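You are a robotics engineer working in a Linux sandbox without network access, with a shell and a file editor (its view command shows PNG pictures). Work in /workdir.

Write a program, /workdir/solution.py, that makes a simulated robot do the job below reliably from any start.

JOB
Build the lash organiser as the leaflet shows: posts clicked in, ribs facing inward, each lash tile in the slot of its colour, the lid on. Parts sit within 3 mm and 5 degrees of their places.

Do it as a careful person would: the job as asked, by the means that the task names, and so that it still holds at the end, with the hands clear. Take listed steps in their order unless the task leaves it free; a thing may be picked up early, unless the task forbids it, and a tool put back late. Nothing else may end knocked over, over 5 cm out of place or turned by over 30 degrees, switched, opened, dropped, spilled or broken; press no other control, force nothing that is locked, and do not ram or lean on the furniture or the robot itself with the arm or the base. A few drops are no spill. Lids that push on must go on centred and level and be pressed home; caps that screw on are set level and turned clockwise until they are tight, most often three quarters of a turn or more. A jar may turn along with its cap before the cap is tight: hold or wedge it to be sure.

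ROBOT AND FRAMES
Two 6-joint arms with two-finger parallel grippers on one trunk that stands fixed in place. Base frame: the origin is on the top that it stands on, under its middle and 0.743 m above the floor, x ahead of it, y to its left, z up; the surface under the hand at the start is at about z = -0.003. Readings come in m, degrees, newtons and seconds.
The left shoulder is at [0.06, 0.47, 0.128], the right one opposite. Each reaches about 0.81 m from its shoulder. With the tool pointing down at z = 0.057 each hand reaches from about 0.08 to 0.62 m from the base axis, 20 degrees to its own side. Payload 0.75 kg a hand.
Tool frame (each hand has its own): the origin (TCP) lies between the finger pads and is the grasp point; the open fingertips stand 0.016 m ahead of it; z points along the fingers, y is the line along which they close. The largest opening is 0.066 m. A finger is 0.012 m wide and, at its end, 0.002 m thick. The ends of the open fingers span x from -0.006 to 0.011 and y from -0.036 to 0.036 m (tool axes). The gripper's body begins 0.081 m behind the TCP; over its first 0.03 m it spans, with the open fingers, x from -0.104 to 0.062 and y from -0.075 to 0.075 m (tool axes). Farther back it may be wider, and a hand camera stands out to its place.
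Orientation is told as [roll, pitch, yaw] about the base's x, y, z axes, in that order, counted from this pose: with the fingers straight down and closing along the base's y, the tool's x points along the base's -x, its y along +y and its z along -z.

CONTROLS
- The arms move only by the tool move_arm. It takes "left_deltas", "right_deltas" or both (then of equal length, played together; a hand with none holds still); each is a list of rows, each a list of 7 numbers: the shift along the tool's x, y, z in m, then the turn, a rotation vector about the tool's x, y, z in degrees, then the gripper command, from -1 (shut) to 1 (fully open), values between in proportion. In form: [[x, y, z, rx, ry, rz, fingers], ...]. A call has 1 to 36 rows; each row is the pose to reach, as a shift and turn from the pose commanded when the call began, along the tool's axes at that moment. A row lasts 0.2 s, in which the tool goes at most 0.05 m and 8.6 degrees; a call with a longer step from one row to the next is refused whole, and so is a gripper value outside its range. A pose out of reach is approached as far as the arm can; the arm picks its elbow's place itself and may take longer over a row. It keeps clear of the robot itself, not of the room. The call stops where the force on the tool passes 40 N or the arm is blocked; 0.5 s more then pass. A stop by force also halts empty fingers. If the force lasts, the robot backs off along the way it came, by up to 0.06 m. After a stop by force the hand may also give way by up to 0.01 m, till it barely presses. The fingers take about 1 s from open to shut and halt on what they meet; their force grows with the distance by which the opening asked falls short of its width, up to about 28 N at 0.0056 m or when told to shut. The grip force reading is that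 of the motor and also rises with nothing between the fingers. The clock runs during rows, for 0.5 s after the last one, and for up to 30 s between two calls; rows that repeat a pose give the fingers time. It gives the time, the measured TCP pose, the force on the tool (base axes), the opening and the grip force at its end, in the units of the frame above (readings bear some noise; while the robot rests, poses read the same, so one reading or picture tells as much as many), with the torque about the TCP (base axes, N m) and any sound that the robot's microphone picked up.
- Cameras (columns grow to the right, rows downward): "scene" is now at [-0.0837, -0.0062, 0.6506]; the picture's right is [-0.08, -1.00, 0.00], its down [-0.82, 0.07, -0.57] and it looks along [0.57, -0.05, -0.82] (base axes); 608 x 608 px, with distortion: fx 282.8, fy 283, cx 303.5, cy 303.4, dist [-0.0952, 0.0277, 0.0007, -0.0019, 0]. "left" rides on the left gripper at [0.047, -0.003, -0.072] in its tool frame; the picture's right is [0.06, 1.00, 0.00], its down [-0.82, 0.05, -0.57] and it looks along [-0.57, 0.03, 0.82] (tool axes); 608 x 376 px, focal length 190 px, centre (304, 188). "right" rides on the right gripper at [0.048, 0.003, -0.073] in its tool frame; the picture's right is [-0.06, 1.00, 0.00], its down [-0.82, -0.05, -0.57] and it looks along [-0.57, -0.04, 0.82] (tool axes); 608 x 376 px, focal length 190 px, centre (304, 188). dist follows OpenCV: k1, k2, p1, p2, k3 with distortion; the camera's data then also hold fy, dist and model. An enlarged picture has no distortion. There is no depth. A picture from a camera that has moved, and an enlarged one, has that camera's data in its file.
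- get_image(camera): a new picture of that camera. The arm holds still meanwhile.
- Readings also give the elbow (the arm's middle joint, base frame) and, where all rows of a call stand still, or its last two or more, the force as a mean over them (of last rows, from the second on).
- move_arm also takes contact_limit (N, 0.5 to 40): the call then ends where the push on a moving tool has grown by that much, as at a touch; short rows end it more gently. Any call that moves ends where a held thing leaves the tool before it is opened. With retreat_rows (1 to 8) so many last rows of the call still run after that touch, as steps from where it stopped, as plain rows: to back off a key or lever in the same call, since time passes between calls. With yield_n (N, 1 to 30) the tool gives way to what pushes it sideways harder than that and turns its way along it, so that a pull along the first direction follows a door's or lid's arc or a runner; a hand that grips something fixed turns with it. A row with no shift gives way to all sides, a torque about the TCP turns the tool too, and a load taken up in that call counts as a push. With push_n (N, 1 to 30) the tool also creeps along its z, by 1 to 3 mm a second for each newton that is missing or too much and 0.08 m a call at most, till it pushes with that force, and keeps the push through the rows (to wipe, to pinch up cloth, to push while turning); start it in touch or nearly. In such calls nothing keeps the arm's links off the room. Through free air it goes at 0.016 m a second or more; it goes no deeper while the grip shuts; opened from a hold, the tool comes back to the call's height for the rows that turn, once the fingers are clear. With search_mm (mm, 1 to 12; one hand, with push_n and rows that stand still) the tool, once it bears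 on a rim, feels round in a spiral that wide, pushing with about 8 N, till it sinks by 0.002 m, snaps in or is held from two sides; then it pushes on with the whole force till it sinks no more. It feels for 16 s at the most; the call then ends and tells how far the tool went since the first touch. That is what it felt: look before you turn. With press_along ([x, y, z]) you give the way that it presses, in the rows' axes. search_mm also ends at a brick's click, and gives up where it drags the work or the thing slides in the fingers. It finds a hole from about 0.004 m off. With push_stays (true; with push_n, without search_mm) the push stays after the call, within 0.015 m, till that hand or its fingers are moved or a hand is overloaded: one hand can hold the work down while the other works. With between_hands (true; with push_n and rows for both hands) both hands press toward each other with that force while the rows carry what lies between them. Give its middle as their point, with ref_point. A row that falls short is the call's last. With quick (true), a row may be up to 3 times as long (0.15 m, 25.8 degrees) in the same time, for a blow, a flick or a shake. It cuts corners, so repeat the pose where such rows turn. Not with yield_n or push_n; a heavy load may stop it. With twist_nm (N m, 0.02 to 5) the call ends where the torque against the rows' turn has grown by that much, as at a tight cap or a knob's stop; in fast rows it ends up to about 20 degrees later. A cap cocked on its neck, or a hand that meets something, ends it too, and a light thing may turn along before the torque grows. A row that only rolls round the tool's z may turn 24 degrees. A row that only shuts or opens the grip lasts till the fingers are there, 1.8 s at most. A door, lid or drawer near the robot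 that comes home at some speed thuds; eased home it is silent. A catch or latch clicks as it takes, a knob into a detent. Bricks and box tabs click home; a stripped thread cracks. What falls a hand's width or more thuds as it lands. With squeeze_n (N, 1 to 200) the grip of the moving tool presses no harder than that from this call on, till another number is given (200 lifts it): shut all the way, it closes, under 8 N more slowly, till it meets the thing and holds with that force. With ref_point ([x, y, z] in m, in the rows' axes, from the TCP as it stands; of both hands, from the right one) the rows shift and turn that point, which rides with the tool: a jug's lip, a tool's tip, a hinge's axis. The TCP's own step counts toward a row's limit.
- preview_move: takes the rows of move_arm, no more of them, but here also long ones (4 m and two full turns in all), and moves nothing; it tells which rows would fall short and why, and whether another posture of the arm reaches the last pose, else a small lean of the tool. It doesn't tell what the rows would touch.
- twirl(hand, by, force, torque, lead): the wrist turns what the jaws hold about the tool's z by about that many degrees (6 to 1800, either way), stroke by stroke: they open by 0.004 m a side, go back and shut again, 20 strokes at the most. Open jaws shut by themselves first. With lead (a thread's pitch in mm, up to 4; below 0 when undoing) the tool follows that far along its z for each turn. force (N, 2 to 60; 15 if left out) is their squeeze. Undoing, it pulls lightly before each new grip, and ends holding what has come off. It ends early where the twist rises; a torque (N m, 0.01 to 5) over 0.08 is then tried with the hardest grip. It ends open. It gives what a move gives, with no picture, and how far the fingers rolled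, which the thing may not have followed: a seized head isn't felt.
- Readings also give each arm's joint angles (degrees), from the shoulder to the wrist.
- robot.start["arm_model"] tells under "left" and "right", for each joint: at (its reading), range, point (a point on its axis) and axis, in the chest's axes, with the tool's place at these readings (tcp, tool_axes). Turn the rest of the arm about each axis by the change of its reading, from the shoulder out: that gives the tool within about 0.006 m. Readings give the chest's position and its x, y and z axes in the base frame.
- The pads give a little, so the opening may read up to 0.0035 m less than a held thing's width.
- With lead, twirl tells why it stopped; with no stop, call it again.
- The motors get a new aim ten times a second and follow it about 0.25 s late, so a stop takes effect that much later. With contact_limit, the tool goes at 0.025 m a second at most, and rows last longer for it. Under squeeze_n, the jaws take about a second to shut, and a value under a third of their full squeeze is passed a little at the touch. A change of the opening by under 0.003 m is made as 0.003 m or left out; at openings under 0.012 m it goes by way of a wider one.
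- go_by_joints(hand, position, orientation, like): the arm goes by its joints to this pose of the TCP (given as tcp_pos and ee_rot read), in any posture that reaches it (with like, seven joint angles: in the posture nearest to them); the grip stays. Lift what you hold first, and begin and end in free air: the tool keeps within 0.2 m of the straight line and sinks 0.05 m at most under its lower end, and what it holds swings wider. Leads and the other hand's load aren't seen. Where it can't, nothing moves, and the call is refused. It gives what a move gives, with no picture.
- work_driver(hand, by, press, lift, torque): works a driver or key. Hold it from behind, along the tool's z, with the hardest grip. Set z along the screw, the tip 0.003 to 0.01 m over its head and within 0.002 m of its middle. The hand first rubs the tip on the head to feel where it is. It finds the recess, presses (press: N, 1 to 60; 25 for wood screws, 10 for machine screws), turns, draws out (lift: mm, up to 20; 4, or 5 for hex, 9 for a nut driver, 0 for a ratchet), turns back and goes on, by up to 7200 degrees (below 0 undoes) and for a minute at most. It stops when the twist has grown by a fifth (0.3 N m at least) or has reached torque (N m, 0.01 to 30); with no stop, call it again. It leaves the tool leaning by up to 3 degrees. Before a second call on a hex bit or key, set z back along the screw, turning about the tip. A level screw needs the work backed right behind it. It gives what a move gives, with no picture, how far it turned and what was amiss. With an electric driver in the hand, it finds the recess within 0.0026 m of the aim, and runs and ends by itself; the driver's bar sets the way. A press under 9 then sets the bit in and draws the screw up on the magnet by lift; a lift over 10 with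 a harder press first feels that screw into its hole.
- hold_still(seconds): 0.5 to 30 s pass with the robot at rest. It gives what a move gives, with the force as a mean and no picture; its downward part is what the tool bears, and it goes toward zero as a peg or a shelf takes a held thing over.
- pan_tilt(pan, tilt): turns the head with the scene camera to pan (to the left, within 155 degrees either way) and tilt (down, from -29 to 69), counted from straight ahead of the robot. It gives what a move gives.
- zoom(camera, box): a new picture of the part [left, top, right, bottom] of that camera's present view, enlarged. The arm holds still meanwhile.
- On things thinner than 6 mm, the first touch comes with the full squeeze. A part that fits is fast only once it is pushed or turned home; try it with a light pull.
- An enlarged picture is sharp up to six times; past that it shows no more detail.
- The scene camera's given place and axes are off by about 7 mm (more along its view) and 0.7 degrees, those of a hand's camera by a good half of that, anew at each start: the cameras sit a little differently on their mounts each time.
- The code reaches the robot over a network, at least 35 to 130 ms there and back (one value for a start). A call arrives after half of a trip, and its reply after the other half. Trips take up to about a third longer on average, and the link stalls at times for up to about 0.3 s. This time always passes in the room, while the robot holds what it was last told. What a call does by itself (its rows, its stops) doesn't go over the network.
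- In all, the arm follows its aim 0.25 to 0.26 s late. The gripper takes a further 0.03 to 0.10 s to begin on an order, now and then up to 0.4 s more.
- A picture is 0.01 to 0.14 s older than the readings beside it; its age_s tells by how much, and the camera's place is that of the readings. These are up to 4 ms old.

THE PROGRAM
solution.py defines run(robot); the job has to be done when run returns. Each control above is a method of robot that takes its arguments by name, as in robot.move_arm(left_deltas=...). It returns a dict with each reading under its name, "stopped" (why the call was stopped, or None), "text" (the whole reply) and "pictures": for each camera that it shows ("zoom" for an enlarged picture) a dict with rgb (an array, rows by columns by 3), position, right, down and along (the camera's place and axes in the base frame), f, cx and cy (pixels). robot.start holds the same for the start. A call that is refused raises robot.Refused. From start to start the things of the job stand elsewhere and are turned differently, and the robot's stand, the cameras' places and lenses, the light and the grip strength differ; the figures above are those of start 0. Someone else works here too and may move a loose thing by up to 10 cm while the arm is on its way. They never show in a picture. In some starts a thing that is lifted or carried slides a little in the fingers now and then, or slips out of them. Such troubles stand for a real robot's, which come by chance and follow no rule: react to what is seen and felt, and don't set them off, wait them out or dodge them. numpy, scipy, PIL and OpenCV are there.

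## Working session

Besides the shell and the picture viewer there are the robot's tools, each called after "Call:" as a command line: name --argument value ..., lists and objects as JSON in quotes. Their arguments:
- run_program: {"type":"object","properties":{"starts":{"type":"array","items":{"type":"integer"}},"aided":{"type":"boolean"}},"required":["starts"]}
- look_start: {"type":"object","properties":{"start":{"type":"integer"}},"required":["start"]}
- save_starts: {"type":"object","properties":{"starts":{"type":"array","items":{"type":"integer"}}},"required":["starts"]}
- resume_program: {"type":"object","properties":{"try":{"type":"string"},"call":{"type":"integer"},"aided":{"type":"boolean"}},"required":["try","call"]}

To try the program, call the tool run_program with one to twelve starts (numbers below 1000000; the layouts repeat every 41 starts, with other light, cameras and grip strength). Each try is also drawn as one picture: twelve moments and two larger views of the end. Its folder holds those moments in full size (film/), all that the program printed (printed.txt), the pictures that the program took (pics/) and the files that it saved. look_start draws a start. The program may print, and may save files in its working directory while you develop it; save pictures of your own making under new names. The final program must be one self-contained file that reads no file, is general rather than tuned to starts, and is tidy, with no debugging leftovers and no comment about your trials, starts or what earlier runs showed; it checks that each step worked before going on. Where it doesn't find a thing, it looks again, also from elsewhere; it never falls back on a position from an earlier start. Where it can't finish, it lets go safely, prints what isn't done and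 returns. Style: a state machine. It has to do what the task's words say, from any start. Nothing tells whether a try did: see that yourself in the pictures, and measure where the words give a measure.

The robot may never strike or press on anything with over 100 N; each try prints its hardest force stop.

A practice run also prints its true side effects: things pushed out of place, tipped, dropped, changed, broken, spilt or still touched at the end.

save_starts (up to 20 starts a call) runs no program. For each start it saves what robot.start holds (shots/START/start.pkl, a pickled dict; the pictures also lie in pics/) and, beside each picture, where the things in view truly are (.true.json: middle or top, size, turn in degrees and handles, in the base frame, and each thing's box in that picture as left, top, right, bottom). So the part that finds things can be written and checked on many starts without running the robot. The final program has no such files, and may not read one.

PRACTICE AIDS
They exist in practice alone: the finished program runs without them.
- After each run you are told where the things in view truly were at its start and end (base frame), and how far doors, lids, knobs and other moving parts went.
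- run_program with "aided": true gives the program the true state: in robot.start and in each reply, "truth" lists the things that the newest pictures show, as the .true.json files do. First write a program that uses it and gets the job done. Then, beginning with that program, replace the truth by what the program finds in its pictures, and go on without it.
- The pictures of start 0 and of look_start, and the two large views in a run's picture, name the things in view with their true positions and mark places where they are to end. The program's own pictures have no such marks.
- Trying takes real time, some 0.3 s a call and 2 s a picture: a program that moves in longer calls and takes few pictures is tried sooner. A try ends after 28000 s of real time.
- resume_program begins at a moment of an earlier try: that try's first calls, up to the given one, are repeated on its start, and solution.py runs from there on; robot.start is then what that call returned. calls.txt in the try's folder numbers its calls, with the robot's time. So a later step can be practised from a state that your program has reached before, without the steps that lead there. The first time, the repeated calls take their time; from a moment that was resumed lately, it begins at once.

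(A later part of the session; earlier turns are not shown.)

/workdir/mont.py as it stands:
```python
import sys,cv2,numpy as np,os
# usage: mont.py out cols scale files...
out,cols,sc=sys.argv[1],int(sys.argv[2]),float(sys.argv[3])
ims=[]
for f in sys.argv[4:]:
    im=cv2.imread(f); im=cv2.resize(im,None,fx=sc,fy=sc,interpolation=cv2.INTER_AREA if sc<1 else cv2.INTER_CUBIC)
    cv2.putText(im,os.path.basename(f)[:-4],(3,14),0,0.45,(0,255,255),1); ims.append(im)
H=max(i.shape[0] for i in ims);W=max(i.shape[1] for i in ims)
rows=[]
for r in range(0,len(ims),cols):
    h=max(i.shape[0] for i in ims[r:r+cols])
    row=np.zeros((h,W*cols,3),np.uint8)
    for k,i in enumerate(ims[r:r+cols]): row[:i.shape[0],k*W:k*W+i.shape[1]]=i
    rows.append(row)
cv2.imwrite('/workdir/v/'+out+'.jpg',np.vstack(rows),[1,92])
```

Call:
run_program --starts '[0,1,2,4,5,6,7,8,9,10]' --aided true

```text
start 0: the program ran to its end; ended at 1833 s after 1303 calls; force stops 0; side effects: organiser tile blue is still touched; picture: runs/013_start0/film.png
truly, at the start (base frame, m): organiser foot middle [0.358, -0.02, 0.01], turned -12.0 degrees; ribbed side panel middle [0.366, -0.345, 0.024], turned -87.0 degrees; end panel middle [0.283, -0.408, 0.024], turned -87.0 degrees; ribbed side panel middle [0.322, -0.347, 0.024], turned -87.0 degrees; end panel middle [0.277, -0.292, 0.024], turned -87.0 degrees; white lash tile middle [0.399, 0.238, 0.035], turned 3.0 degrees; yellow lash tile middle [0.404, 0.166, 0.035], turned 3.0 degrees; orange lash tile middle [0.395, 0.31, 0.035], turned 3.0 degrees; red lash tile middle [0.405, 0.142, 0.035], turned 3.0 degrees; pink lash tile middle [0.398, 0.262, 0.035], turned 3.0 degrees; purple lash tile middle [0.394, 0.334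, 0.035], turned 3.0 degrees; blue lash tile middle [0.402, 0.19, 0.035], turned 3.0 degrees; teal lash tile middle [0.397, 0.286, 0.035], turned 3.0 degrees; green lash tile middle [0.401, 0.214, 0.035], turned 3.0 degrees; organiser lid middle [0.456, -0.339, 0.021], turned -87.0 degrees; corner post middle [0.127, 0.304, 0.006], turned 44.0 degrees
truly, at the end (base frame, m): organiser foot middle [0.258, -0.041, 0.01], turned 32.0 degrees; ribbed side panel middle [0.23, 0.005, 0.034], turned -148.0 degrees; end panel middle [0.169, -0.09, 0.034], turned -58.0 degrees; ribbed side panel middle [0.281, -0.077, 0.034], turned 32.0 degrees; end panel middle [0.342, 0.018, 0.034], turned 122.0 degrees; white lash tile middle [0.188, -0.079, 0.045], turned -58.0 degrees; yellow lash tile middle [0.204, -0.068, 0.045], turned -58.0 degrees; orange lash tile middle [0.222, -0.058, 0.045], turned -58.0 degrees; red lash tile middle [0.239, -0.048, 0.045], turned -58.0 degrees; pink lash tile middle [0.256, -0.037, 0.045], turned -58.0 degrees; purple lash tile middle [0.273, -0.026, 0.045], turned -58.0 degrees; blue lash tile middle [0.291, -0.016, 0.045], turned 122.0 degrees; teal lash tile middle [0.397, 0.286, 0.035], turned 3.0 degrees; green lash tile middle [0.401, 0.214, 0.035], turned 3.0 degrees; organiser lid middle [0.456, -0.339, 0.021], turned -87.0 degrees; corner post middle [0.195, -0.133, 0.048], turned 123.0 degrees
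back_out: the end panel does not go in
back_out: the end panel does not go in
back_out: the end panel does not go in
back_out: the end panel does not go in
back_out: the end panel does not go in
seated 14 calls 1303 real 3048

start 1: the program ran to its end; ended at 844 s after 468 calls; force stops 0; side effects: organiser end is still touched; picture: runs/013_start1/film.png
truly, at the start (base frame, m): organiser foot middle [0.305, -0.01, 0.013], turned 117.0 degrees; ribbed side panel middle [0.333, -0.322, 0.027], turned -87.0 degrees; end panel middle [0.25, -0.384, 0.027], turned -87.0 degrees; ribbed side panel middle [0.289, -0.324, 0.027], turned -87.0 degrees; end panel middle [0.245, -0.268, 0.027], turned -87.0 degrees; white lash tile middle [0.396, 0.279, 0.038], turned 1.0 degrees; yellow lash tile middle [0.396, 0.207, 0.038], turned 1.0 degrees; orange lash tile middle [0.395, 0.351, 0.038], turned 1.0 degrees; red lash tile middle [0.397, 0.183, 0.038], turned 1.0 degrees; pink lash tile middle [0.395, 0.303, 0.038], turned 1.0 degrees; purple lash tile middle [0.394, 0.375, 0.038], turned 1.0 degrees; blue lash tile middle [0.396, 0.231, 0.038], turned 1.0 degrees; teal lash tile middle [0.395, 0.327, 0.038], turned 1.0 degrees; green lash tile middle [0.396, 0.255, 0.038], turned 1.0 degrees; organiser lid middle [0.423, -0.318, 0.024], turned -87.0 degrees; corner post middle [0.197, 0.233, 0.009], turned -97.0 degrees
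truly, at the end (base frame, m): organiser foot middle [0.231, -0.039, 0.013], turned 169.0 degrees; ribbed side panel middle [0.239, 0.003, 0.037], turned 169.0 degrees; end panel middle [0.33, -0.064, 0.037], turned 79.0 degrees; ribbed side panel middle [0.22, -0.091, 0.037], turned -11.0 degrees; end panel middle [0.294, 0.576, 0.217], turned -180.0 degrees; white lash tile middle [0.396, 0.279, 0.038], turned 1.0 degrees; yellow lash tile middle [0.396, 0.207, 0.038], turned 1.0 degrees; orange lash tile middle [0.395, 0.351, 0.038], turned 1.0 degrees; red lash tile middle [0.397, 0.183, 0.038], turned 1.0 degrees; pink lash tile middle [0.395, 0.303, 0.038], turned 1.0 degrees; purple lash tile middle [0.394, 0.375, 0.038], turned 1.0 degrees; blue lash tile middle [0.396, 0.231, 0.038], turned 1.0 degrees; teal lash tile middle [0.395, 0.327, 0.038], turned 1.0 degrees; green lash tile middle [0.396, 0.255, 0.038], turned 1.0 degrees; organiser lid middle [0.423, -0.318, 0.024], turned -87.0 degrees; corner post middle [0.121, -0.074, 0.051], turned -101.0 degrees
hand_over: no grip on the end panel suits its seat
hand_over: no grip on the end panel suits its seat
hand_over: no grip on the end panel suits its seat
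hand_over: no grip on the end panel suits its seat
hand_over: no grip on the end panel suits its seat
hand_over: no grip on the end panel suits its seat
seated 7 calls 468 real 1213

start 2: the program ran to its end; ended at 1294 s after 776 calls; force stops 0; side effects: none; picture: runs/013_start2/film.png
truly, at the start (base frame, m): organiser foot middle [0.307, 0.017, 0.012], turned -98.0 degrees; ribbed side panel middle [0.339, -0.308, 0.026], turned -88.0 degrees; end panel middle [0.255, -0.369, 0.026], turned -88.0 degrees; ribbed side panel middle [0.295, -0.31, 0.026], turned -88.0 degrees; end panel middle [0.251, -0.253, 0.026], turned -88.0 degrees; white lash tile middle [0.377, 0.314, 0.037], turned 3.0 degrees; yellow lash tile middle [0.38, 0.242, 0.037], turned 3.0 degrees; orange lash tile middle [0.374, 0.386, 0.037], turned 3.0 degrees; red lash tile middle [0.381, 0.218, 0.037], turned 3.0 degrees; pink lash tile middle [0.376, 0.338, 0.037], turned 3.0 degrees; purple lash tile middle [0.373, 0.41, 0.037], turned 3.0 degrees; blue lash tile middle [0.379, 0.266, 0.037], turned 3.0 degrees; teal lash tile middle [0.375, 0.362, 0.037], turned 3.0 degrees; green lash tile middle [0.378, 0.29, 0.037], turned 3.0 degrees; organiser lid middle [0.429, -0.305, 0.023], turned -88.0 degrees; corner post middle [0.216, 0.368, 0.014], turned -20.0 degrees
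truly, at the end (base frame, m): organiser foot middle [0.226, -0.041, 0.012], turned -138.0 degrees; ribbed side panel middle [0.197, -0.008, 0.036], turned -138.0 degrees; end panel middle [0.306, 0.023, 0.036], turned 132.0 degrees; ribbed side panel middle [0.261, -0.081, 0.036], turned 42.0 degrees; end panel middle [0.154, -0.112, 0.036], turned 131.0 degrees; white lash tile middle [0.288, 0.009, 0.047], turned -49.0 degrees; yellow lash tile middle [0.274, -0.005, 0.047], turned -48.0 degrees; orange lash tile middle [0.258, -0.018, 0.047], turned -49.0 degrees; red lash tile middle [0.244, -0.032, 0.047], turned 131.0 degrees; pink lash tile middle [0.229, -0.045, 0.047], turned -49.0 degrees; purple lash tile middle [0.214, -0.059, 0.047], turned -49.0 degrees; blue lash tile middle [0.199, -0.072, 0.047], turned -49.0 degrees; teal lash tile middle [0.185, -0.086, 0.047], turned -49.0 degrees; green lash tile middle [0.169, -0.097, 0.047], turned -49.0 degrees; organiser lid middle [0.229, -0.045, 0.092], turned 42.0 degrees; corner post middle [0.272, 0.061, 0.05], turned 131.0 degrees
seated 18 calls 776 real 1929

start 4: the program ran to its end; ended at 1140 s after 689 calls; force stops 0; side effects: none; picture: runs/013_start4/film.png
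truly, at the start (base frame, m): organiser foot middle [0.374, -0.02, 0.01], turned 95.0 degrees; ribbed side panel middle [0.333, -0.35, 0.024], turned -88.0 degrees; end panel middle [0.248, -0.411, 0.024], turned -88.0 degrees; ribbed side panel middle [0.289, -0.351, 0.024], turned -88.0 degrees; end panel middle [0.245, -0.295, 0.024], turned -88.0 degrees; white lash tile middle [0.383, 0.272, 0.035], turned 2.0 degrees; yellow lash tile middle [0.385, 0.2, 0.035], turned 2.0 degrees; orange lash tile middle [0.38, 0.344, 0.035], turned 2.0 degrees; red lash tile middle [0.386, 0.176, 0.035], turned 2.0 degrees; pink lash tile middle [0.382, 0.296, 0.035], turned 2.0 degrees; purple lash tile middle [0.379, 0.368, 0.035], turned 2.0 degrees; blue lash tile middle [0.384, 0.224, 0.035], turned 2.0 degrees; teal lash tile middle [0.381, 0.32, 0.035], turned 2.0 degrees; green lash tile middle [0.383, 0.248, 0.035], turned 2.0 degrees; organiser lid middle [0.423, -0.348, 0.021], turned -88.0 degrees; corner post middle [0.223, 0.223, 0.012], turned -28.0 degrees
truly, at the end (base frame, m): organiser foot middle [0.248, -0.053, 0.01], turned 34.0 degrees; ribbed side panel middle [0.217, -0.01, 0.034], turned -146.0 degrees; end panel middle [0.161, -0.106, 0.034], turned -56.0 degrees; ribbed side panel middle [0.272, -0.089, 0.034], turned 34.0 degrees; end panel middle [0.328, 0.008, 0.034], turned 124.0 degrees; white lash tile middle [0.178, -0.094, 0.045], turned -55.0 degrees; yellow lash tile middle [0.194, -0.082, 0.045], turned 124.0 degrees; orange lash tile middle [0.211, -0.072, 0.045], turned -56.0 degrees; red lash tile middle [0.227, -0.061, 0.045], turned 124.0 degrees; pink lash tile middle [0.244, -0.05, 0.045], turned -56.0 degrees; purple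 lash tile middle [0.26, -0.038, 0.045], turned -56.0 degrees; blue lash tile middle [0.276, -0.026, 0.045], turned 124.0 degrees; teal lash tile middle [0.293, -0.014, 0.045], turned -55.0 degrees; green lash tile middle [0.31, -0.004, 0.045], turned -55.0 degrees; organiser lid middle [0.244, -0.05, 0.09], turned 34.0 degrees; corner post middle [0.301, 0.05, 0.048], turned 35.0 degrees
seated 18 calls 689 real 1716

start 5: the program ran to its end; ended at 1639 s after 1086 calls; force stops 0; side effects: organiser end is still touched; picture: runs/013_start5/film.png
truly, at the start (base frame, m): organiser foot middle [0.316, -0.078, 0.004], turned 17.0 degrees; ribbed side panel middle [0.308, -0.368, 0.018], turned -95.0 degrees; end panel middle [0.217, -0.417, 0.018], turned -95.0 degrees; ribbed side panel middle [0.264, -0.363, 0.018], turned -95.0 degrees; end panel middle [0.228, -0.302, 0.018], turned -95.0 degrees; white lash tile middle [0.394, 0.227, 0.029], turned -2.0 degrees; yellow lash tile middle [0.392, 0.155, 0.029], turned -2.0 degrees; orange lash tile middle [0.396, 0.299, 0.029], turned -2.0 degrees; red lash tile middle [0.392, 0.131, 0.029], turned -2.0 degrees; pink lash tile middle [0.395, 0.251, 0.029], turned -2.0 degrees; purple lash tile middle [0.397, 0.323, 0.029], turned -2.0 degrees; blue lash tile middle [0.393, 0.179, 0.029], turned -2.0 degrees; teal lash tile middle [0.396, 0.275, 0.029], turned -2.0 degrees; green lash tile middle [0.394, 0.203, 0.029], turned -2.0 degrees; organiser lid middle [0.398, -0.376, 0.015], turned -95.0 degrees; corner post middle [0.088, 0.125, 0.0], turned -74.0 degrees
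truly, at the end (base frame, m): organiser foot middle [0.316, -0.078, 0.004], turned 17.0 degrees; ribbed side panel middle [0.3, -0.027, 0.028], turned -163.0 degrees; end panel middle [0.216, -0.103, 0.111], turned -74.0 degrees; ribbed side panel middle [0.328, -0.119, 0.028], turned 17.0 degrees; end panel middle [0.412, -0.044, 0.028], turned 107.0 degrees; white lash tile middle [0.394, 0.227, 0.029], turned -2.0 degrees; yellow lash tile middle [0.392, 0.155, 0.029], turned -2.0 degrees; orange lash tile middle [0.396, 0.299, 0.029], turned -2.0 degrees; red lash tile middle [0.392, 0.131, 0.029], turned -2.0 degrees; pink lash tile middle [0.395, 0.251, 0.029], turned -2.0 degrees; purple lash tile middle [0.397, 0.323, 0.029], turned -2.0 degrees; blue lash tile middle [0.393, 0.179, 0.029], turned -2.0 degrees; teal lash tile middle [0.396, 0.275, 0.029], turned -2.0 degrees; green lash tile middle [0.394, 0.203, 0.029], turned -2.0 degrees; organiser lid middle [0.398, -0.376, 0.015], turned -95.0 degrees; corner post middle [0.427, -0.091, 0.042], turned -163.0 degrees
back_out: the end panel does not go in
back_out: the end panel does not go in
back_out: the end panel does not go in
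back_out: the end panel does not go in
back_out: the end panel does not go in
back_out: the end panel does not go in
seated 7 calls 1086 real 2697

start 6: the program ran to its end; ended at 1178 s after 694 calls; force stops 0; side effects: none; picture: runs/013_start6/film.png
truly, at the start (base frame, m): organiser foot middle [0.276, -0.064, 0.011], turned 166.0 degrees; ribbed side panel middle [0.302, -0.353, 0.025], turned -91.0 degrees; end panel middle [0.215, -0.409, 0.025], turned -91.0 degrees; ribbed side panel middle [0.258, -0.352, 0.025], turned -91.0 degrees; end panel middle [0.217, -0.293, 0.025], turned -91.0 degrees; white lash tile middle [0.368, 0.237, 0.036], turned -1.0 degrees; yellow lash tile middle [0.367, 0.165, 0.036], turned -1.0 degrees; orange lash tile middle [0.368, 0.309, 0.036], turned -1.0 degrees; red lash tile middle [0.367, 0.141, 0.036], turned -1.0 degrees; pink lash tile middle [0.368, 0.261, 0.036], turned -1.0 degrees; purple lash tile middle [0.369, 0.333, 0.036], turned -1.0 degrees; blue lash tile middle [0.367, 0.189, 0.036], turned -1.0 degrees; teal lash tile middle [0.368, 0.285, 0.036], turned -1.0 degrees; green lash tile middle [0.367, 0.213, 0.036], turned -1.0 degrees; organiser lid middle [0.392, -0.354, 0.022], turned -91.0 degrees; corner post middle [0.153, 0.125, 0.007], turned 72.0 degrees
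truly, at the end (base frame, m): organiser foot middle [0.282, -0.039, 0.011], turned 178.0 degrees; ribbed side panel middle [0.284, 0.004, 0.035], turned 177.0 degrees; end panel middle [0.179, -0.039, 0.035], turned 88.0 degrees; ribbed side panel middle [0.28, -0.092, 0.035], turned -3.0 degrees; end panel middle [0.383, -0.048, 0.035], turned 88.0 degrees; white lash tile middle [0.361, -0.046, 0.046], turned -92.0 degrees; yellow lash tile middle [0.341, -0.045, 0.046], turned 88.0 degrees; orange lash tile middle [0.322, -0.044, 0.046], turned -92.0 degrees; red lash tile middle [0.302, -0.044, 0.046], turned -92.0 degrees; pink lash tile middle [0.282, -0.043, 0.046], turned -92.0 degrees; purple lash tile middle [0.261, -0.043, 0.046], turned -92.0 degrees; blue lash tile middle [0.241, -0.041, 0.046], turned 88.0 degrees; teal lash tile middle [0.222, -0.041, 0.046], turned -92.0 degrees; green lash tile middle [0.201, -0.039, 0.046], turned -92.0 degrees; organiser lid middle [0.281, -0.043, 0.091], turned -3.0 degrees; corner post middle [0.386, 0.002, 0.049], turned 178.0 degrees
seated 18 calls 694 real 1774

start 7: the program ran to its end; ended at 283 s after 133 calls; force stops 0; side effects: none; picture: runs/013_start7/film.png
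truly, at the start (base frame, m): organiser foot middle [0.278, -0.049, 0.005], turned 73.0 degrees; ribbed side panel middle [0.294, -0.328, 0.019], turned -96.0 degrees; end panel middle [0.203, -0.378, 0.019], turned -96.0 degrees; ribbed side panel middle [0.251, -0.324, 0.019], turned -96.0 degrees; end panel middle [0.214, -0.262, 0.019], turned -96.0 degrees; white lash tile middle [0.418, 0.242, 0.03], turned -6.0 degrees; yellow lash tile middle [0.411, 0.171, 0.03], turned -6.0 degrees; orange lash tile middle [0.425, 0.314, 0.03], turned -6.0 degrees; red lash tile middle [0.408, 0.147, 0.03], turned -6.0 degrees; pink lash tile middle [0.42, 0.266, 0.03], turned -6.0 degrees; purple lash tile middle [0.427, 0.338, 0.03], turned -6.0 degrees; blue lash tile middle [0.413, 0.194, 0.03], turned -6.0 degrees; teal lash tile middle [0.422, 0.29, 0.03], turned -6.0 degrees; green lash tile middle [0.415, 0.218, 0.03], turned -6.0 degrees; organiser lid middle [0.384, -0.337, 0.016], turned -96.0 degrees; corner post middle [0.108, 0.273, 0.001], turned 155.0 degrees
truly, at the end (base frame, m): organiser foot middle [0.235, -0.04, 0.005], turned 31.0 degrees; ribbed side panel middle [0.294, -0.328, 0.019], turned -96.0 degrees; end panel middle [0.203, -0.378, 0.019], turned -96.0 degrees; ribbed side panel middle [0.251, -0.324, 0.019], turned -96.0 degrees; end panel middle [0.214, -0.262, 0.019], turned -96.0 degrees; white lash tile middle [0.418, 0.242, 0.03], turned -6.0 degrees; yellow lash tile middle [0.411, 0.171, 0.03], turned -6.0 degrees; orange lash tile middle [0.425, 0.314, 0.03], turned -6.0 degrees; red lash tile middle [0.408, 0.147, 0.03], turned -6.0 degrees; pink lash tile middle [0.42, 0.266, 0.03], turned -6.0 degrees; purple lash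 tile middle [0.427, 0.338, 0.03], turned -6.0 degrees; blue lash tile middle [0.413, 0.194, 0.03], turned -6.0 degrees; teal lash tile middle [0.422, 0.29, 0.03], turned -6.0 degrees; green lash tile middle [0.415, 0.218, 0.03], turned -6.0 degrees; organiser lid middle [0.384, -0.337, 0.016], turned -96.0 degrees; corner post middle [0.108, 0.273, 0.001], turned 155.0 degrees
drag: the foot is not where it was
pick: the post is not where it was
pick: the post is not where it was
pick: the post is not where it was
pick: the post is not where it was
pick: the post is not where it was
seated 0 calls 133 real 327

start 8: the program ran to its end; ended at 1183 s after 745 calls; force stops 0; side effects: none; picture: runs/013_start8/film.png
truly, at the start (base frame, m): organiser foot middle [0.346, -0.084, 0.011], turned -54.0 degrees; ribbed side panel middle [0.332, -0.381, 0.025], turned -92.0 degrees; end panel middle [0.244, -0.436, 0.025], turned -92.0 degrees; ribbed side panel middle [0.288, -0.38, 0.025], turned -92.0 degrees; end panel middle [0.248, -0.32, 0.025], turned -92.0 degrees; white lash tile middle [0.418, 0.196, 0.036], turned -2.0 degrees; yellow lash tile middle [0.416, 0.124, 0.036], turned -2.0 degrees; orange lash tile middle [0.421, 0.268, 0.036], turned -2.0 degrees; red lash tile middle [0.415, 0.1, 0.036], turned -2.0 degrees; pink lash tile middle [0.419, 0.22, 0.036], turned -2.0 degrees; purple lash tile middle [0.422, 0.292, 0.036], turned -2.0 degrees; blue lash tile middle [0.417, 0.148, 0.036], turned -2.0 degrees; teal lash tile middle [0.42, 0.244, 0.036], turned -2.0 degrees; green lash tile middle [0.418, 0.172, 0.036], turned -2.0 degrees; organiser lid middle [0.422, -0.384, 0.022], turned -92.0 degrees; corner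 post middle [0.136, 0.104, 0.007], turned 106.0 degrees
truly, at the end (base frame, m): organiser foot middle [0.256, -0.052, 0.011], turned -10.0 degrees; ribbed side panel middle [0.265, 0.001, 0.035], turned 170.0 degrees; end panel middle [0.156, -0.028, 0.035], turned 80.0 degrees; ribbed side panel middle [0.248, -0.094, 0.035], turned -10.0 degrees; end panel middle [0.358, -0.064, 0.035], turned 80.0 degrees; white lash tile middle [0.178, -0.031, 0.046], turned -100.0 degrees; yellow lash tile middle [0.198, -0.035, 0.046], turned -100.0 degrees; orange lash tile middle [0.218, -0.038, 0.046], turned -100.0 degrees; red lash tile middle [0.238, -0.042, 0.046], turned -100.0 degrees; pink lash tile middle [0.257, -0.046, 0.046], turned -100.0 degrees; purple lash tile middle [0.277, -0.049, 0.046], turned -100.0 degrees; blue lash tile middle [0.296, -0.052, 0.046], turned -100.0 degrees; teal lash tile middle [0.316, -0.056, 0.046], turned -100.0 degrees; green lash tile middle [0.335, -0.06, 0.046], turned -100.0 degrees; organiser lid middle [0.257, -0.046, 0.091], turned 170.0 degrees; corner post middle [0.148, -0.078, 0.049], turned -10.0 degrees
seated 18 calls 745 real 1759

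start 9: the program ran to its end; ended at 1405 s after 1049 calls; force stops 0; side effects: organiser end is still touched; picture: runs/013_start9/film.png
truly, at the start (base frame, m): organiser foot middle [0.329, -0.031, 0.006], turned 26.0 degrees; ribbed side panel middle [0.336, -0.342, 0.02], turned -92.0 degrees; end panel middle [0.248, -0.397, 0.02], turned -92.0 degrees; ribbed side panel middle [0.292, -0.34, 0.02], turned -92.0 degrees; end panel middle [0.252, -0.281, 0.02], turned -92.0 degrees; white lash tile middle [0.426, 0.235, 0.031], turned -2.0 degrees; yellow lash tile middle [0.423, 0.163, 0.031], turned -2.0 degrees; orange lash tile middle [0.429, 0.307, 0.031], turned -2.0 degrees; red lash tile middle [0.422, 0.139, 0.031], turned -2.0 degrees; pink lash tile middle [0.427, 0.259, 0.031], turned -2.0 degrees; purple lash tile middle [0.43, 0.331, 0.031], turned -2.0 degrees; blue lash tile middle [0.424, 0.187, 0.031], turned -2.0 degrees; teal lash tile middle [0.428, 0.283, 0.031], turned -2.0 degrees; green lash tile middle [0.425, 0.211, 0.031], turned -2.0 degrees; organiser lid middle [0.426, -0.346, 0.017], turned -92.0 degrees; corner post middle [0.19, 0.206, 0.002], turned -178.0 degrees
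truly, at the end (base frame, m): organiser foot middle [0.305, -0.048, 0.006], turned 18.0 degrees; ribbed side panel middle [0.289, 0.002, 0.03], turned -162.0 degrees; end panel middle [0.4, -0.012, 0.112], turned 108.0 degrees; ribbed side panel middle [0.318, -0.089, 0.03], turned 18.0 degrees; end panel middle [0.253, -0.281, 0.02], turned -92.0 degrees; white lash tile middle [0.426, 0.235, 0.031], turned -2.0 degrees; yellow lash tile middle [0.423, 0.163, 0.031], turned -2.0 degrees; orange lash tile middle [0.429, 0.307, 0.031], turned -2.0 degrees; red lash tile middle [0.422, 0.139, 0.031], turned -2.0 degrees; pink lash tile middle [0.427, 0.259, 0.031], turned -2.0 degrees; purple lash tile middle [0.43, 0.331, 0.031], turned -2.0 degrees; blue lash tile middle [0.424, 0.187, 0.031], turned -2.0 degrees; teal lash tile middle [0.428, 0.283, 0.031], turned -2.0 degrees; green lash tile middle [0.425, 0.211, 0.031], turned -2.0 degrees; organiser lid middle [0.426, -0.346, 0.017], turned -92.0 degrees; corner post middle [0.416, -0.06, 0.044], turned 108.0 degrees
back_out: the end panel does not go in
back_out: the end panel does not go in
back_out: the end panel does not go in
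back_out: the end panel does not go in
back_out: the end panel does not go in
back_out: the end panel does not go in
seated 6 calls 1049 real 2471

start 10: the program ran to its end; ended at 1326 s after 755 calls; force stops 0; side effects: none; picture: runs/013_start10/film.png
truly, at the start (base frame, m): organiser foot middle [0.273, -0.047, 0.003], turned -3.0 degrees; ribbed side panel middle [0.328, -0.292, 0.017], turned -90.0 degrees; end panel middle [0.242, -0.35, 0.017], turned -90.0 degrees; ribbed side panel middle [0.284, -0.292, 0.017], turned -90.0 degrees; end panel middle [0.242, -0.234, 0.017], turned -90.0 degrees; white lash tile middle [0.378, 0.297, 0.028], turned 1.0 degrees; yellow lash tile middle [0.379, 0.225, 0.028], turned 1.0 degrees; orange lash tile middle [0.376, 0.369, 0.028], turned 1.0 degrees; red lash tile middle [0.38, 0.201, 0.028], turned 1.0 degrees; pink lash tile middle [0.377, 0.321, 0.028], turned 1.0 degrees; purple lash tile middle [0.375, 0.393, 0.028], turned 1.0 degrees; blue lash tile middle [0.379, 0.249, 0.028], turned 1.0 degrees; teal lash tile middle [0.377, 0.345, 0.028], turned 1.0 degrees; green lash tile middle [0.378, 0.273, 0.028], turned 1.0 degrees; organiser lid middle [0.418, -0.293, 0.014], turned -90.0 degrees; corner post middle [0.211, 0.274, 0.005], turned 36.0 degrees
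truly, at the end (base frame, m): organiser foot middle [0.273, -0.047, 0.003], turned -3.0 degrees; ribbed side panel middle [0.276, 0.006, 0.027], turned 177.0 degrees; end panel middle [0.374, -0.049, 0.027], turned 87.0 degrees; ribbed side panel middle [0.271, -0.09, 0.027], turned -3.0 degrees; end panel middle [0.171, -0.036, 0.027], turned -93.0 degrees; white lash tile middle [0.193, -0.037, 0.038], turned -93.0 degrees; yellow lash tile middle [0.213, -0.038, 0.038], turned -93.0 degrees; orange lash tile middle [0.233, -0.038, 0.038], turned -93.0 degrees; red lash tile middle [0.253, -0.041, 0.038], turned -93.0 degrees; pink lash tile middle [0.273, -0.043, 0.038], turned -93.0 degrees; purple lash tile middle [0.293, -0.042, 0.038], turned -93.0 degrees; blue lash tile middle [0.313, -0.043, 0.038], turned -93.0 degrees; teal lash tile middle [0.333, -0.044, 0.038], turned -93.0 degrees; green lash tile middle [0.354, -0.046, 0.038], turned -93.0 degrees; organiser lid middle [0.273, -0.041, 0.083], turned -3.0 degrees; corner post middle [0.168, -0.086, 0.041], turned -94.0 degrees
pick: the post is not where it was
seated 18 calls 755 real 1958
```

```bash
cd /workdir && cp -r src /workdir/src_013 && ./sm 013 | sed -E 's/(\[[0-9]+\]B ){4,}/B*5 /g' | cut -c1-420; ./lg 013_start9 250 999 'carry' | grep -A32 -m1 'pick end'; ls runs/013_start4/film
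```

```text
013_start0: [31]D [47](left hand): the held thing left the tool [55]D [177]H B*5 [445]('the end panel does not go in') B*5 [574]('the end panel does not go in') B*5 [703]('the end panel does not go in') B*5 [829]('the end panel does not go in') B*5 [960]('the end panel does not go in') 
013_start1: [32]D [121]H [169]H [315]H [356]B [357]H [376]H [420]B [421]H [421]('no grip on the end panel suits its seat') [432]H [432]('no grip on the end panel suits its seat') [441]H [441]('no grip on the end panel suits its seat') [450]H [450]('no grip on the end panel suits its seat') [459]H [459]('no grip on the end panel suits its seat') [468]H [468]('no grip on the end panel suits its seat') 
013_start10: [44]H [89]H [130]('the post is not where it was') [181]H [468]H [486]H [752]finish 
013_start2: [32]D [69]H [151]H [205]H [303]B [774]finish 
013_start4: [31]D [102]H [687]finish 
013_start5: [43]H [88]H [136]H [187]H B*5 [445]('the end panel does not go in') B*5 [573]('the end panel does not go in') B*5 [704]('the end panel does not go in') B*5 [835]('the end panel does not go in') B*5 [960]('the end panel does not go in') B*5 [1086]('the end panel does not go in') 
013_start6: [31]D [120]H [167]H [691]finish 
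013_start7: [31]D [34]('the foot is not where it was') [43]D [59]D [81]('the post is not where it was') [94]('the post is not where it was') [107]('the post is not where it was') [120]('the post is not where it was') [133]('the post is not where it was') 
013_start8: [31]D [44](left hand): the held thing left the tool [52]D [680]B [743]finish 
013_start9: [31]D [86]H [164]H B*5 [401]('the end panel does not go in') B*5 [542]('the end panel does not go in') B*5 [668]('the end panel does not go in') B*5 [794]('the end panel does not go in') B*5 [924]('the end panel does not go in') B*5 [1049]('the end panel does not go in') 
[268] pick end panel at [241.5 -398.0 -1.6] axis [0. 0. 1.] right pads [0. 0. 25.] tilt -30 open 16 q [43. -1. 139. -22. 67. 149.]
[271] fit ok sup 0.8 sur 1.7 n 342 *end panel:0.8/38
[275] poise calls 2 above 5.9 [2.0 2.3 5.7]
[276] dip [-0.1 0.3 0.1] F [-3.8 -2.4 1.4]
[278] grip 2.8 [-0.0 -0.2 -0.2]
[284] fit ok sup 0.8 sur 2.6 n 2759 foot:0.7/145 *end panel:0.9/264
[284] seen [-0.4 0.1 91.3 -0.3 0.0 -0.1 ] inhand [-0.2 -0.0 -1.7 0.5 0.2 -0.3] open 2.8
[284] enter 
[287] poise calls 2 above 14.4 [1.6 -1.6 75.2 -1.3 -4.9 -0.0]
[289] dip [0.5 -0.4 58.1 0.1 -4.0 -0.0] F [-5.5 -4.8 0.6]
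[291] dip [0.2 0.5 50.6 0.7 -3.5 -0.0] F [-7.5 -5.5 0.6]
[295] fit ok sup 0.8 sur 2.4 n 2748 foot:0.6/158 *end panel:0.9/229
[295] seen [0.3 0.2 50.1 0.8 -3.5 -0.0] inhand [0.1 -0.1 -1.3 0.5 0.2 -0.3] open 2.8
[295] push_down 
[301] press False calls 4 [0.3 0.0 7.8 -0.3 -0.3 0.2] F [[0.3, -0.9, 9.9], [-4.7, -2.8, 2.7], [4.1, 3.7, 6.3], [-4.0, -1.3, 5.1], [-3.6, -3.8, -2.8]]
[304] fit ok sup 0.8 sur 2.4 n 2444 foot:0.7/192 *end panel:0.8/105
[304] seen [0.2 -0.0 8.3 -0.5 -0.2 -0.1] inhand [0.0 -0.1 -1.2 0.9 0.3 -0.1] open 2.8
[304] back_out 
[308] fit ok sup 0.8 sur 2.0 n 2795 foot:0.6/141 *end panel:0.9/261
[308] seen [-1.2 0. 82.9 -0.4 0.1 0.1] inhand [-0.1 -0.0 -1.8 0.7 0.2 -0.3] open 2.8
[308] enter 
[310] poise calls 1 above 13.8 [2.3 -1.3 75.1 -1.4 -5.2 -0.0]
[311] dip [0.6 -0.2 57.9 -0.0 -4.2 -0. ] F [-6.1 -5.5 0.2]
[313] dip [0.2 0.2 48.3 0.6 -3.7 -0.0] F [-6.4 -5.2 1.5]
[317] fit ok sup 0.8 sur 1.9 n 2772 foot:0.6/161 *end panel:0.9/221
[317] seen [0.6 0.1 48.0 0.8 -3.6 0.0] inhand [0.1 -0.1 -1.4 0.6 0.2 -0.3 ] open 2.8
[317] push_down 
[322] press False calls 3 [0.6 -0.9 8.4 -0.6 -0.4 0.0] F [[4.4, 3.7, 13.0], [1.4, 0.0, 3.7], [4.5, 3.5, 7.1], [1.2, 1.3, -1.3]]
[325] fit ok sup 0.8 sur 2.1 n 2477 foot:0.7/190 *end panel:0.8/109
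[325] seen [0.5 -1.1 8.4 -0.6 -0.1 -0.3] inhand [0.0 -0.2 -1.0 0.8 0.5 -0.0] open 2.8
[325] back_out 
[329] fit ok sup 0.9 sur 2.0 n 2816 foot:0.7/143 *end panel:0.9/268
[329] seen [-0.8 -0.7 83.6 -0.3 -0.0 0.2 ] inhand [-0.0 -0.0 -1.6 0.5 0.1 -0.3] open 2.8
00_0s.png
01_42s.png
02_92s.png
03_132s.png
04_190s.png
05_262s.png
06_409s.png
07_572s.png
08_704s.png
09_823s.png
10_1014s.png
11_1140s.png
```

View /workdir/runs/013_start4/film.png

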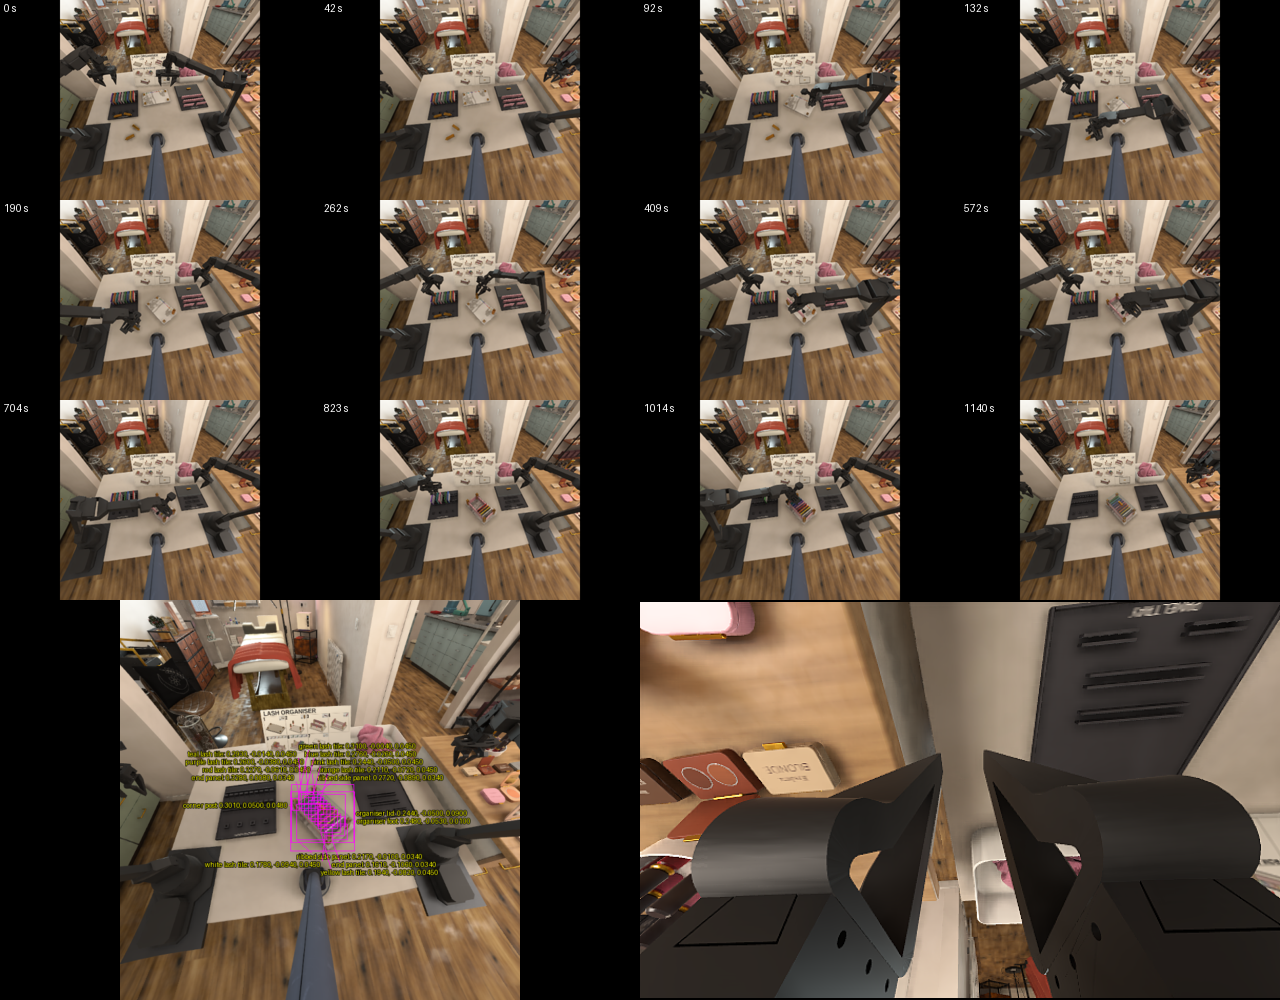

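```bash
cd /workdir && for r in 0 1 2 4 5 6 8 9 10; do ./lg 013_start$r 0 2000 | awk '/pick end/{p=1;printf "%s | ", $0; n=0} p&&/press/{print $0; p=0}' | sed -E 's/at .*\] (right|left)/\1/; s/open.*\|//; s/ F .*//' ; done; python3 mont.py a 1 1 runs/013_start9/fit_0304_ok.jpg
```

```text
[317] pick end panel right pads [0. 0. 25.] tilt -30  [348] press False calls 3 [0.3 -0.3 8.4 -0.3 -0.2 0.2 ]
[1003] pick end panel right pads [0. 0. 25.] tilt -20  [1034] press False calls 3 [-0.4 0.2 0.5 0.4 0.4 -0.3]
[269] pick end panel right pads [0. 0. 25.] tilt -20  [300] press False calls 3 [-0.6 -0.4 0.7 -0.3 -0.2 0.0]
[305] pick end panel right pads [-31. 0. 31.] tilt -45  [353] press False calls 4 [-1.7 -0.1 16.5 -0.0 1.4 -0.1]
[326] pick end panel right pads [0. 0. 25.] tilt -20  [359] press False calls 3 [-0.4 0.2 0.4 0.1 0.3 0.3]
[364] pick end panel right pads [0. 0. 25.] tilt -20  [394] press False calls 3 [-0.4 0.3 0.4 0.2 0.4 -0.0]
[266] pick end panel right pads [0. 0. 25.] tilt -20  [298] press False calls 5 [-0.1 1.0 0.2 0.2 -0. 0.1]
[303] pick end panel right pads [0. 0. 25.] tilt -20  [334] press False calls 3 [-0.6 0.6 -0.0 0.0 0.1 -0.0]
[292] pick end panel right pads [0. 0. 25.] tilt -20  [323] press False calls 3 [-0.7 -0.1 0.0 -0.4 -0.0 -0.2]
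[328] pick end panel right pads [0. 0. 25.] tilt -30  [357] press False calls 4 [-0.4 0.2 8.5 0.0 0.2 -0.1]
[274] pick end panel right pads [0. 0. 25.] tilt -20  [303] press False calls 4 [0.4 0.0 0.3 0.0 0.1 0.2]
[308] pick end panel right pads [0. 0. 25.] tilt -20  [339] press False calls 3 [-0.0 0.0 0.8 0.0 -0.0 -0.0]
[282] pick end panel right pads [0. 0. 25.] tilt -20  [315] press False calls 3 [0.5 -0.2 0.5 -0.0 -0.1 -0.0]
[320] pick end panel right pads [0. 0. 25.] tilt -20  [349] press False calls 3 [0.2 0.4 0.7 -0.0 0.0 0.1]
[268] pick end panel right pads [0. 0. 25.] tilt -30  [301] press False calls 4 [0.3 0.0 7.8 -0.3 -0.3 0.2]
[288] pick end panel right pads [0. 0. 25.] tilt -20  [316] press False calls 3 [-0.9 0.2 0.9 -0.0 0.3 0.2]
[321] pick end panel right pads [0. 0. 25.] tilt -20  [348] press False calls 3 [-0.1 0.5 0.4 -0.0 -0.3 -0.0]
```

View /workdir/v/a.jpg

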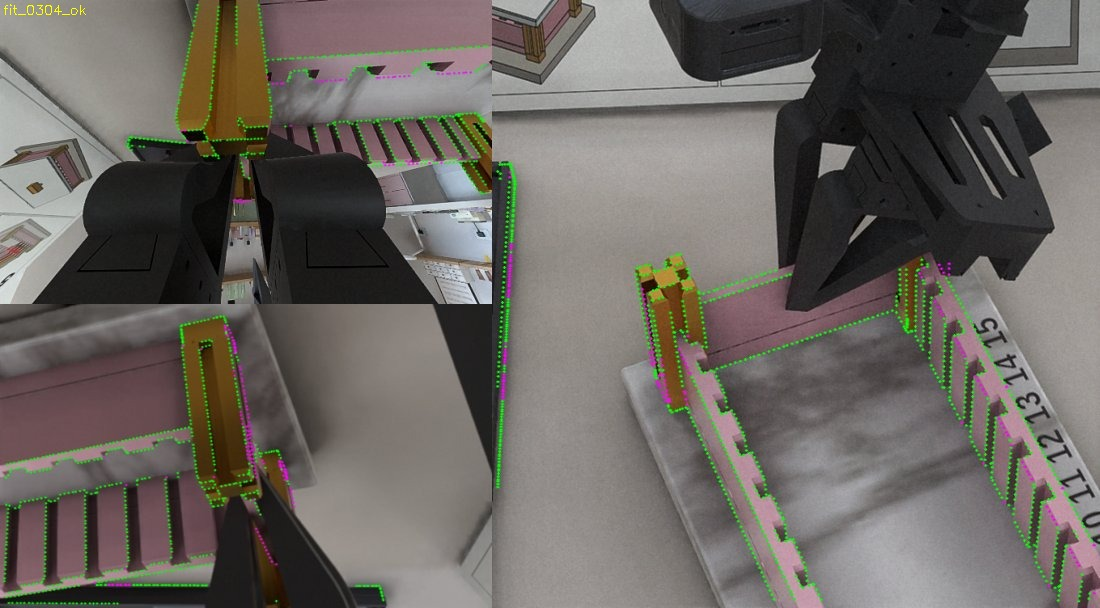

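```bash
cd /workdir && ./lg 013_start10 455 510 'fit ok|poise|dip'; ./lg 013_start7 0 95 'fit ok.*foot:0.[789]|poise|dip' | cut -c1-140; python3 mont.py a 2 0.9 runs/013_start7/fit_0034_no.jpg runs/013_start7/fit_0081_no.jpg runs/013_start7/pics/013_zoom.png runs/013_start10/fit_0130_no.jpg
```

```text
[456] seen [-1.7 -0.2 0.3 -0.0 0.1 0.1] inhand [2.7 -0.0 5.3 0.1 0.3 -0.1] open 3.8
[456] release 
[458] choose done 11 foot [274.0 -40.7 5.0] -3.5 t=1166 cpu=39
[458] pick red tile at [381.2 202.8 -5.0] axis [0.0 -0. 1. ] left pads [0. 0. 50.] tilt -20 open 17 q [-34. 29. 84. -12. 84. 148.]
[467] grip 3.8 [-1.1 0.2 -3.8]
[468] carry 
[468] hand_over 
[474] seen [66.3 -81.9 157.0 -1.1 34.1 4.3] inhand [-0.6 0.0 -4.2 -0.5 1.1 0.1] open 3.8
[479] seen [66.2 -81.9 157.0 -1.2 34.0 4.3] inhand [-0.5 0.0 -4.2 -0.6 1.1 0.2 ] open 3.8
[483] grip 3.8 [66.2 -81.9 157.0 -1.2 34.0 4.3]
[486] carry after handover pads [-33. 0. 11.] tilt 90
[486] hand_over 
[492] seen [-1.0 -5.9 154.6 -3.0 54.8 4.2] inhand [-1.5 0.5 -0.1 0.1 0.3 -0.6] open 3.8
[497] seen [-1.0 -6.1 154.5 -3.1 54.8 4.3] inhand [-1.5 0.6 -0.1 0.1 0.3 -0.7] open 3.8
[501] grip 3.8 [-1.0 -6.1 154.5 -3.1 54.8 4.3]
[505] carry after handover pads [0. 0. 50.] tilt -20
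[509] seen [-2.8 -0.5 62.9 0.5 0.5 0.0] inhand [0.8 0.0 0.1 -0.4 0.2 0.1] open 3.8
[509] enter 
[0] begin 
[2] survey 
[5] fit ok sup 0.8 sur 2.3 n 674 
[6] fit ok sup 0.7 sur 2.0 n 466 
[9] fit ok sup 0.9 sur 5.4 n 2086 
[10] fit ok sup 0.7 sur 3.2 n 1912 
[11] calibrate 
[14] fit ok sup 0.7 sur 2.8 n 432 
[17] fit no sup 0.4 sur 1.1 n 429 :0.2/218
[20] fit ok sup 0.8 sur 0.3 n 434 
[24] fit ok sup 0.8 sur 1.1 n 401 
[24] fit ok sup 0.7 sur 1.7 n 590 foot:0.3/123
[24] fit ok sup 0.7 sur 1.8 n 937 foot:0.6/379
[27] fit ok sup 0.6 sur 0.7 n 397 :0.3/198
[27] fit ok sup 0.8 sur 2.8 n 509 foot:0.5/173
[27] fit ok sup 0.7 sur 2.6 n 1125 foot:0.6/307 lid:0.2/49
[30] fit ok sup 0.7 sur 0.7 n 397 
[30] fit ok sup 0.8 sur 2.5 n 691 foot:0.5/93
[30] fit ok sup 0.7 sur 1.8 n 1176 foot:0.6/291
[31] choose done 0 foot [271.5 -44.9 5.1] 73.1 t=78 cpu=7
[31] drag 
[34] fit no sup 0.3 sur 1.9 n 546 foot:0.0/151 panel tray:0.3/183
[34] SETBACK Setback('the foot is not where it was')
[34] recover 
[35] survey 
[37] fit ok sup 0.6 sur 0.6 n 784 foot:0.0/94
[38] fit ok sup 0.5 sur 0.7 n 585 foot:0.0/117
[42] fit ok sup 0.8 sur 3.6 n 1915 
[43] choose done 0 foot [223.5 -12.2 5.4] 76.9 t=109 cpu=9
[43] drag 
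[51] grip 17.0 
[59] choose done 0 foot [185.6 -30.0 5.6] 56.3 t=147 cpu=10
[59] drag 
[67] grip 16.8 
[78] choose done 0 foot [231.6 -34.5 5.4] 30.7 t=187 cpu=11
[78] pick post at [86.5 288.5 -2.9] axis [0.8 -0.4 0.0] left pads [0. 0. 42.] tilt -60 open 30 q [-58. 8. 133. -16. 64. -20.]
[81] fit no sup 0.4 sur 1.7 n 223 tile tray:0.3/147 *post:0.2/55
[81] SETBACK Setback('the post is not where it was')
[81] recover 
[82] survey 
[89] fit ok sup 0.9 sur 5.2 n 2092 
[90] fit ok sup 0.7 sur 3.2 n 1905 
[91] choose done 0 foot [231.6 -34.5 5.3] 30.7 t=221 cpu=14
[91] pick post at [87.1 286.8 -2.5] axis [0.8 -0.4 0.0] left pads [0. 0. 42.] tilt -60 open 30 q [-57. 9. 132. -16. 65. -20.]
[94] fit no sup 0.4 sur 1.9 n 218 tile tray:0.3/141 *post:0.2/55
[94] SETBACK Setback('the post is not where it was')
[94] recover 
[95] survey 
```

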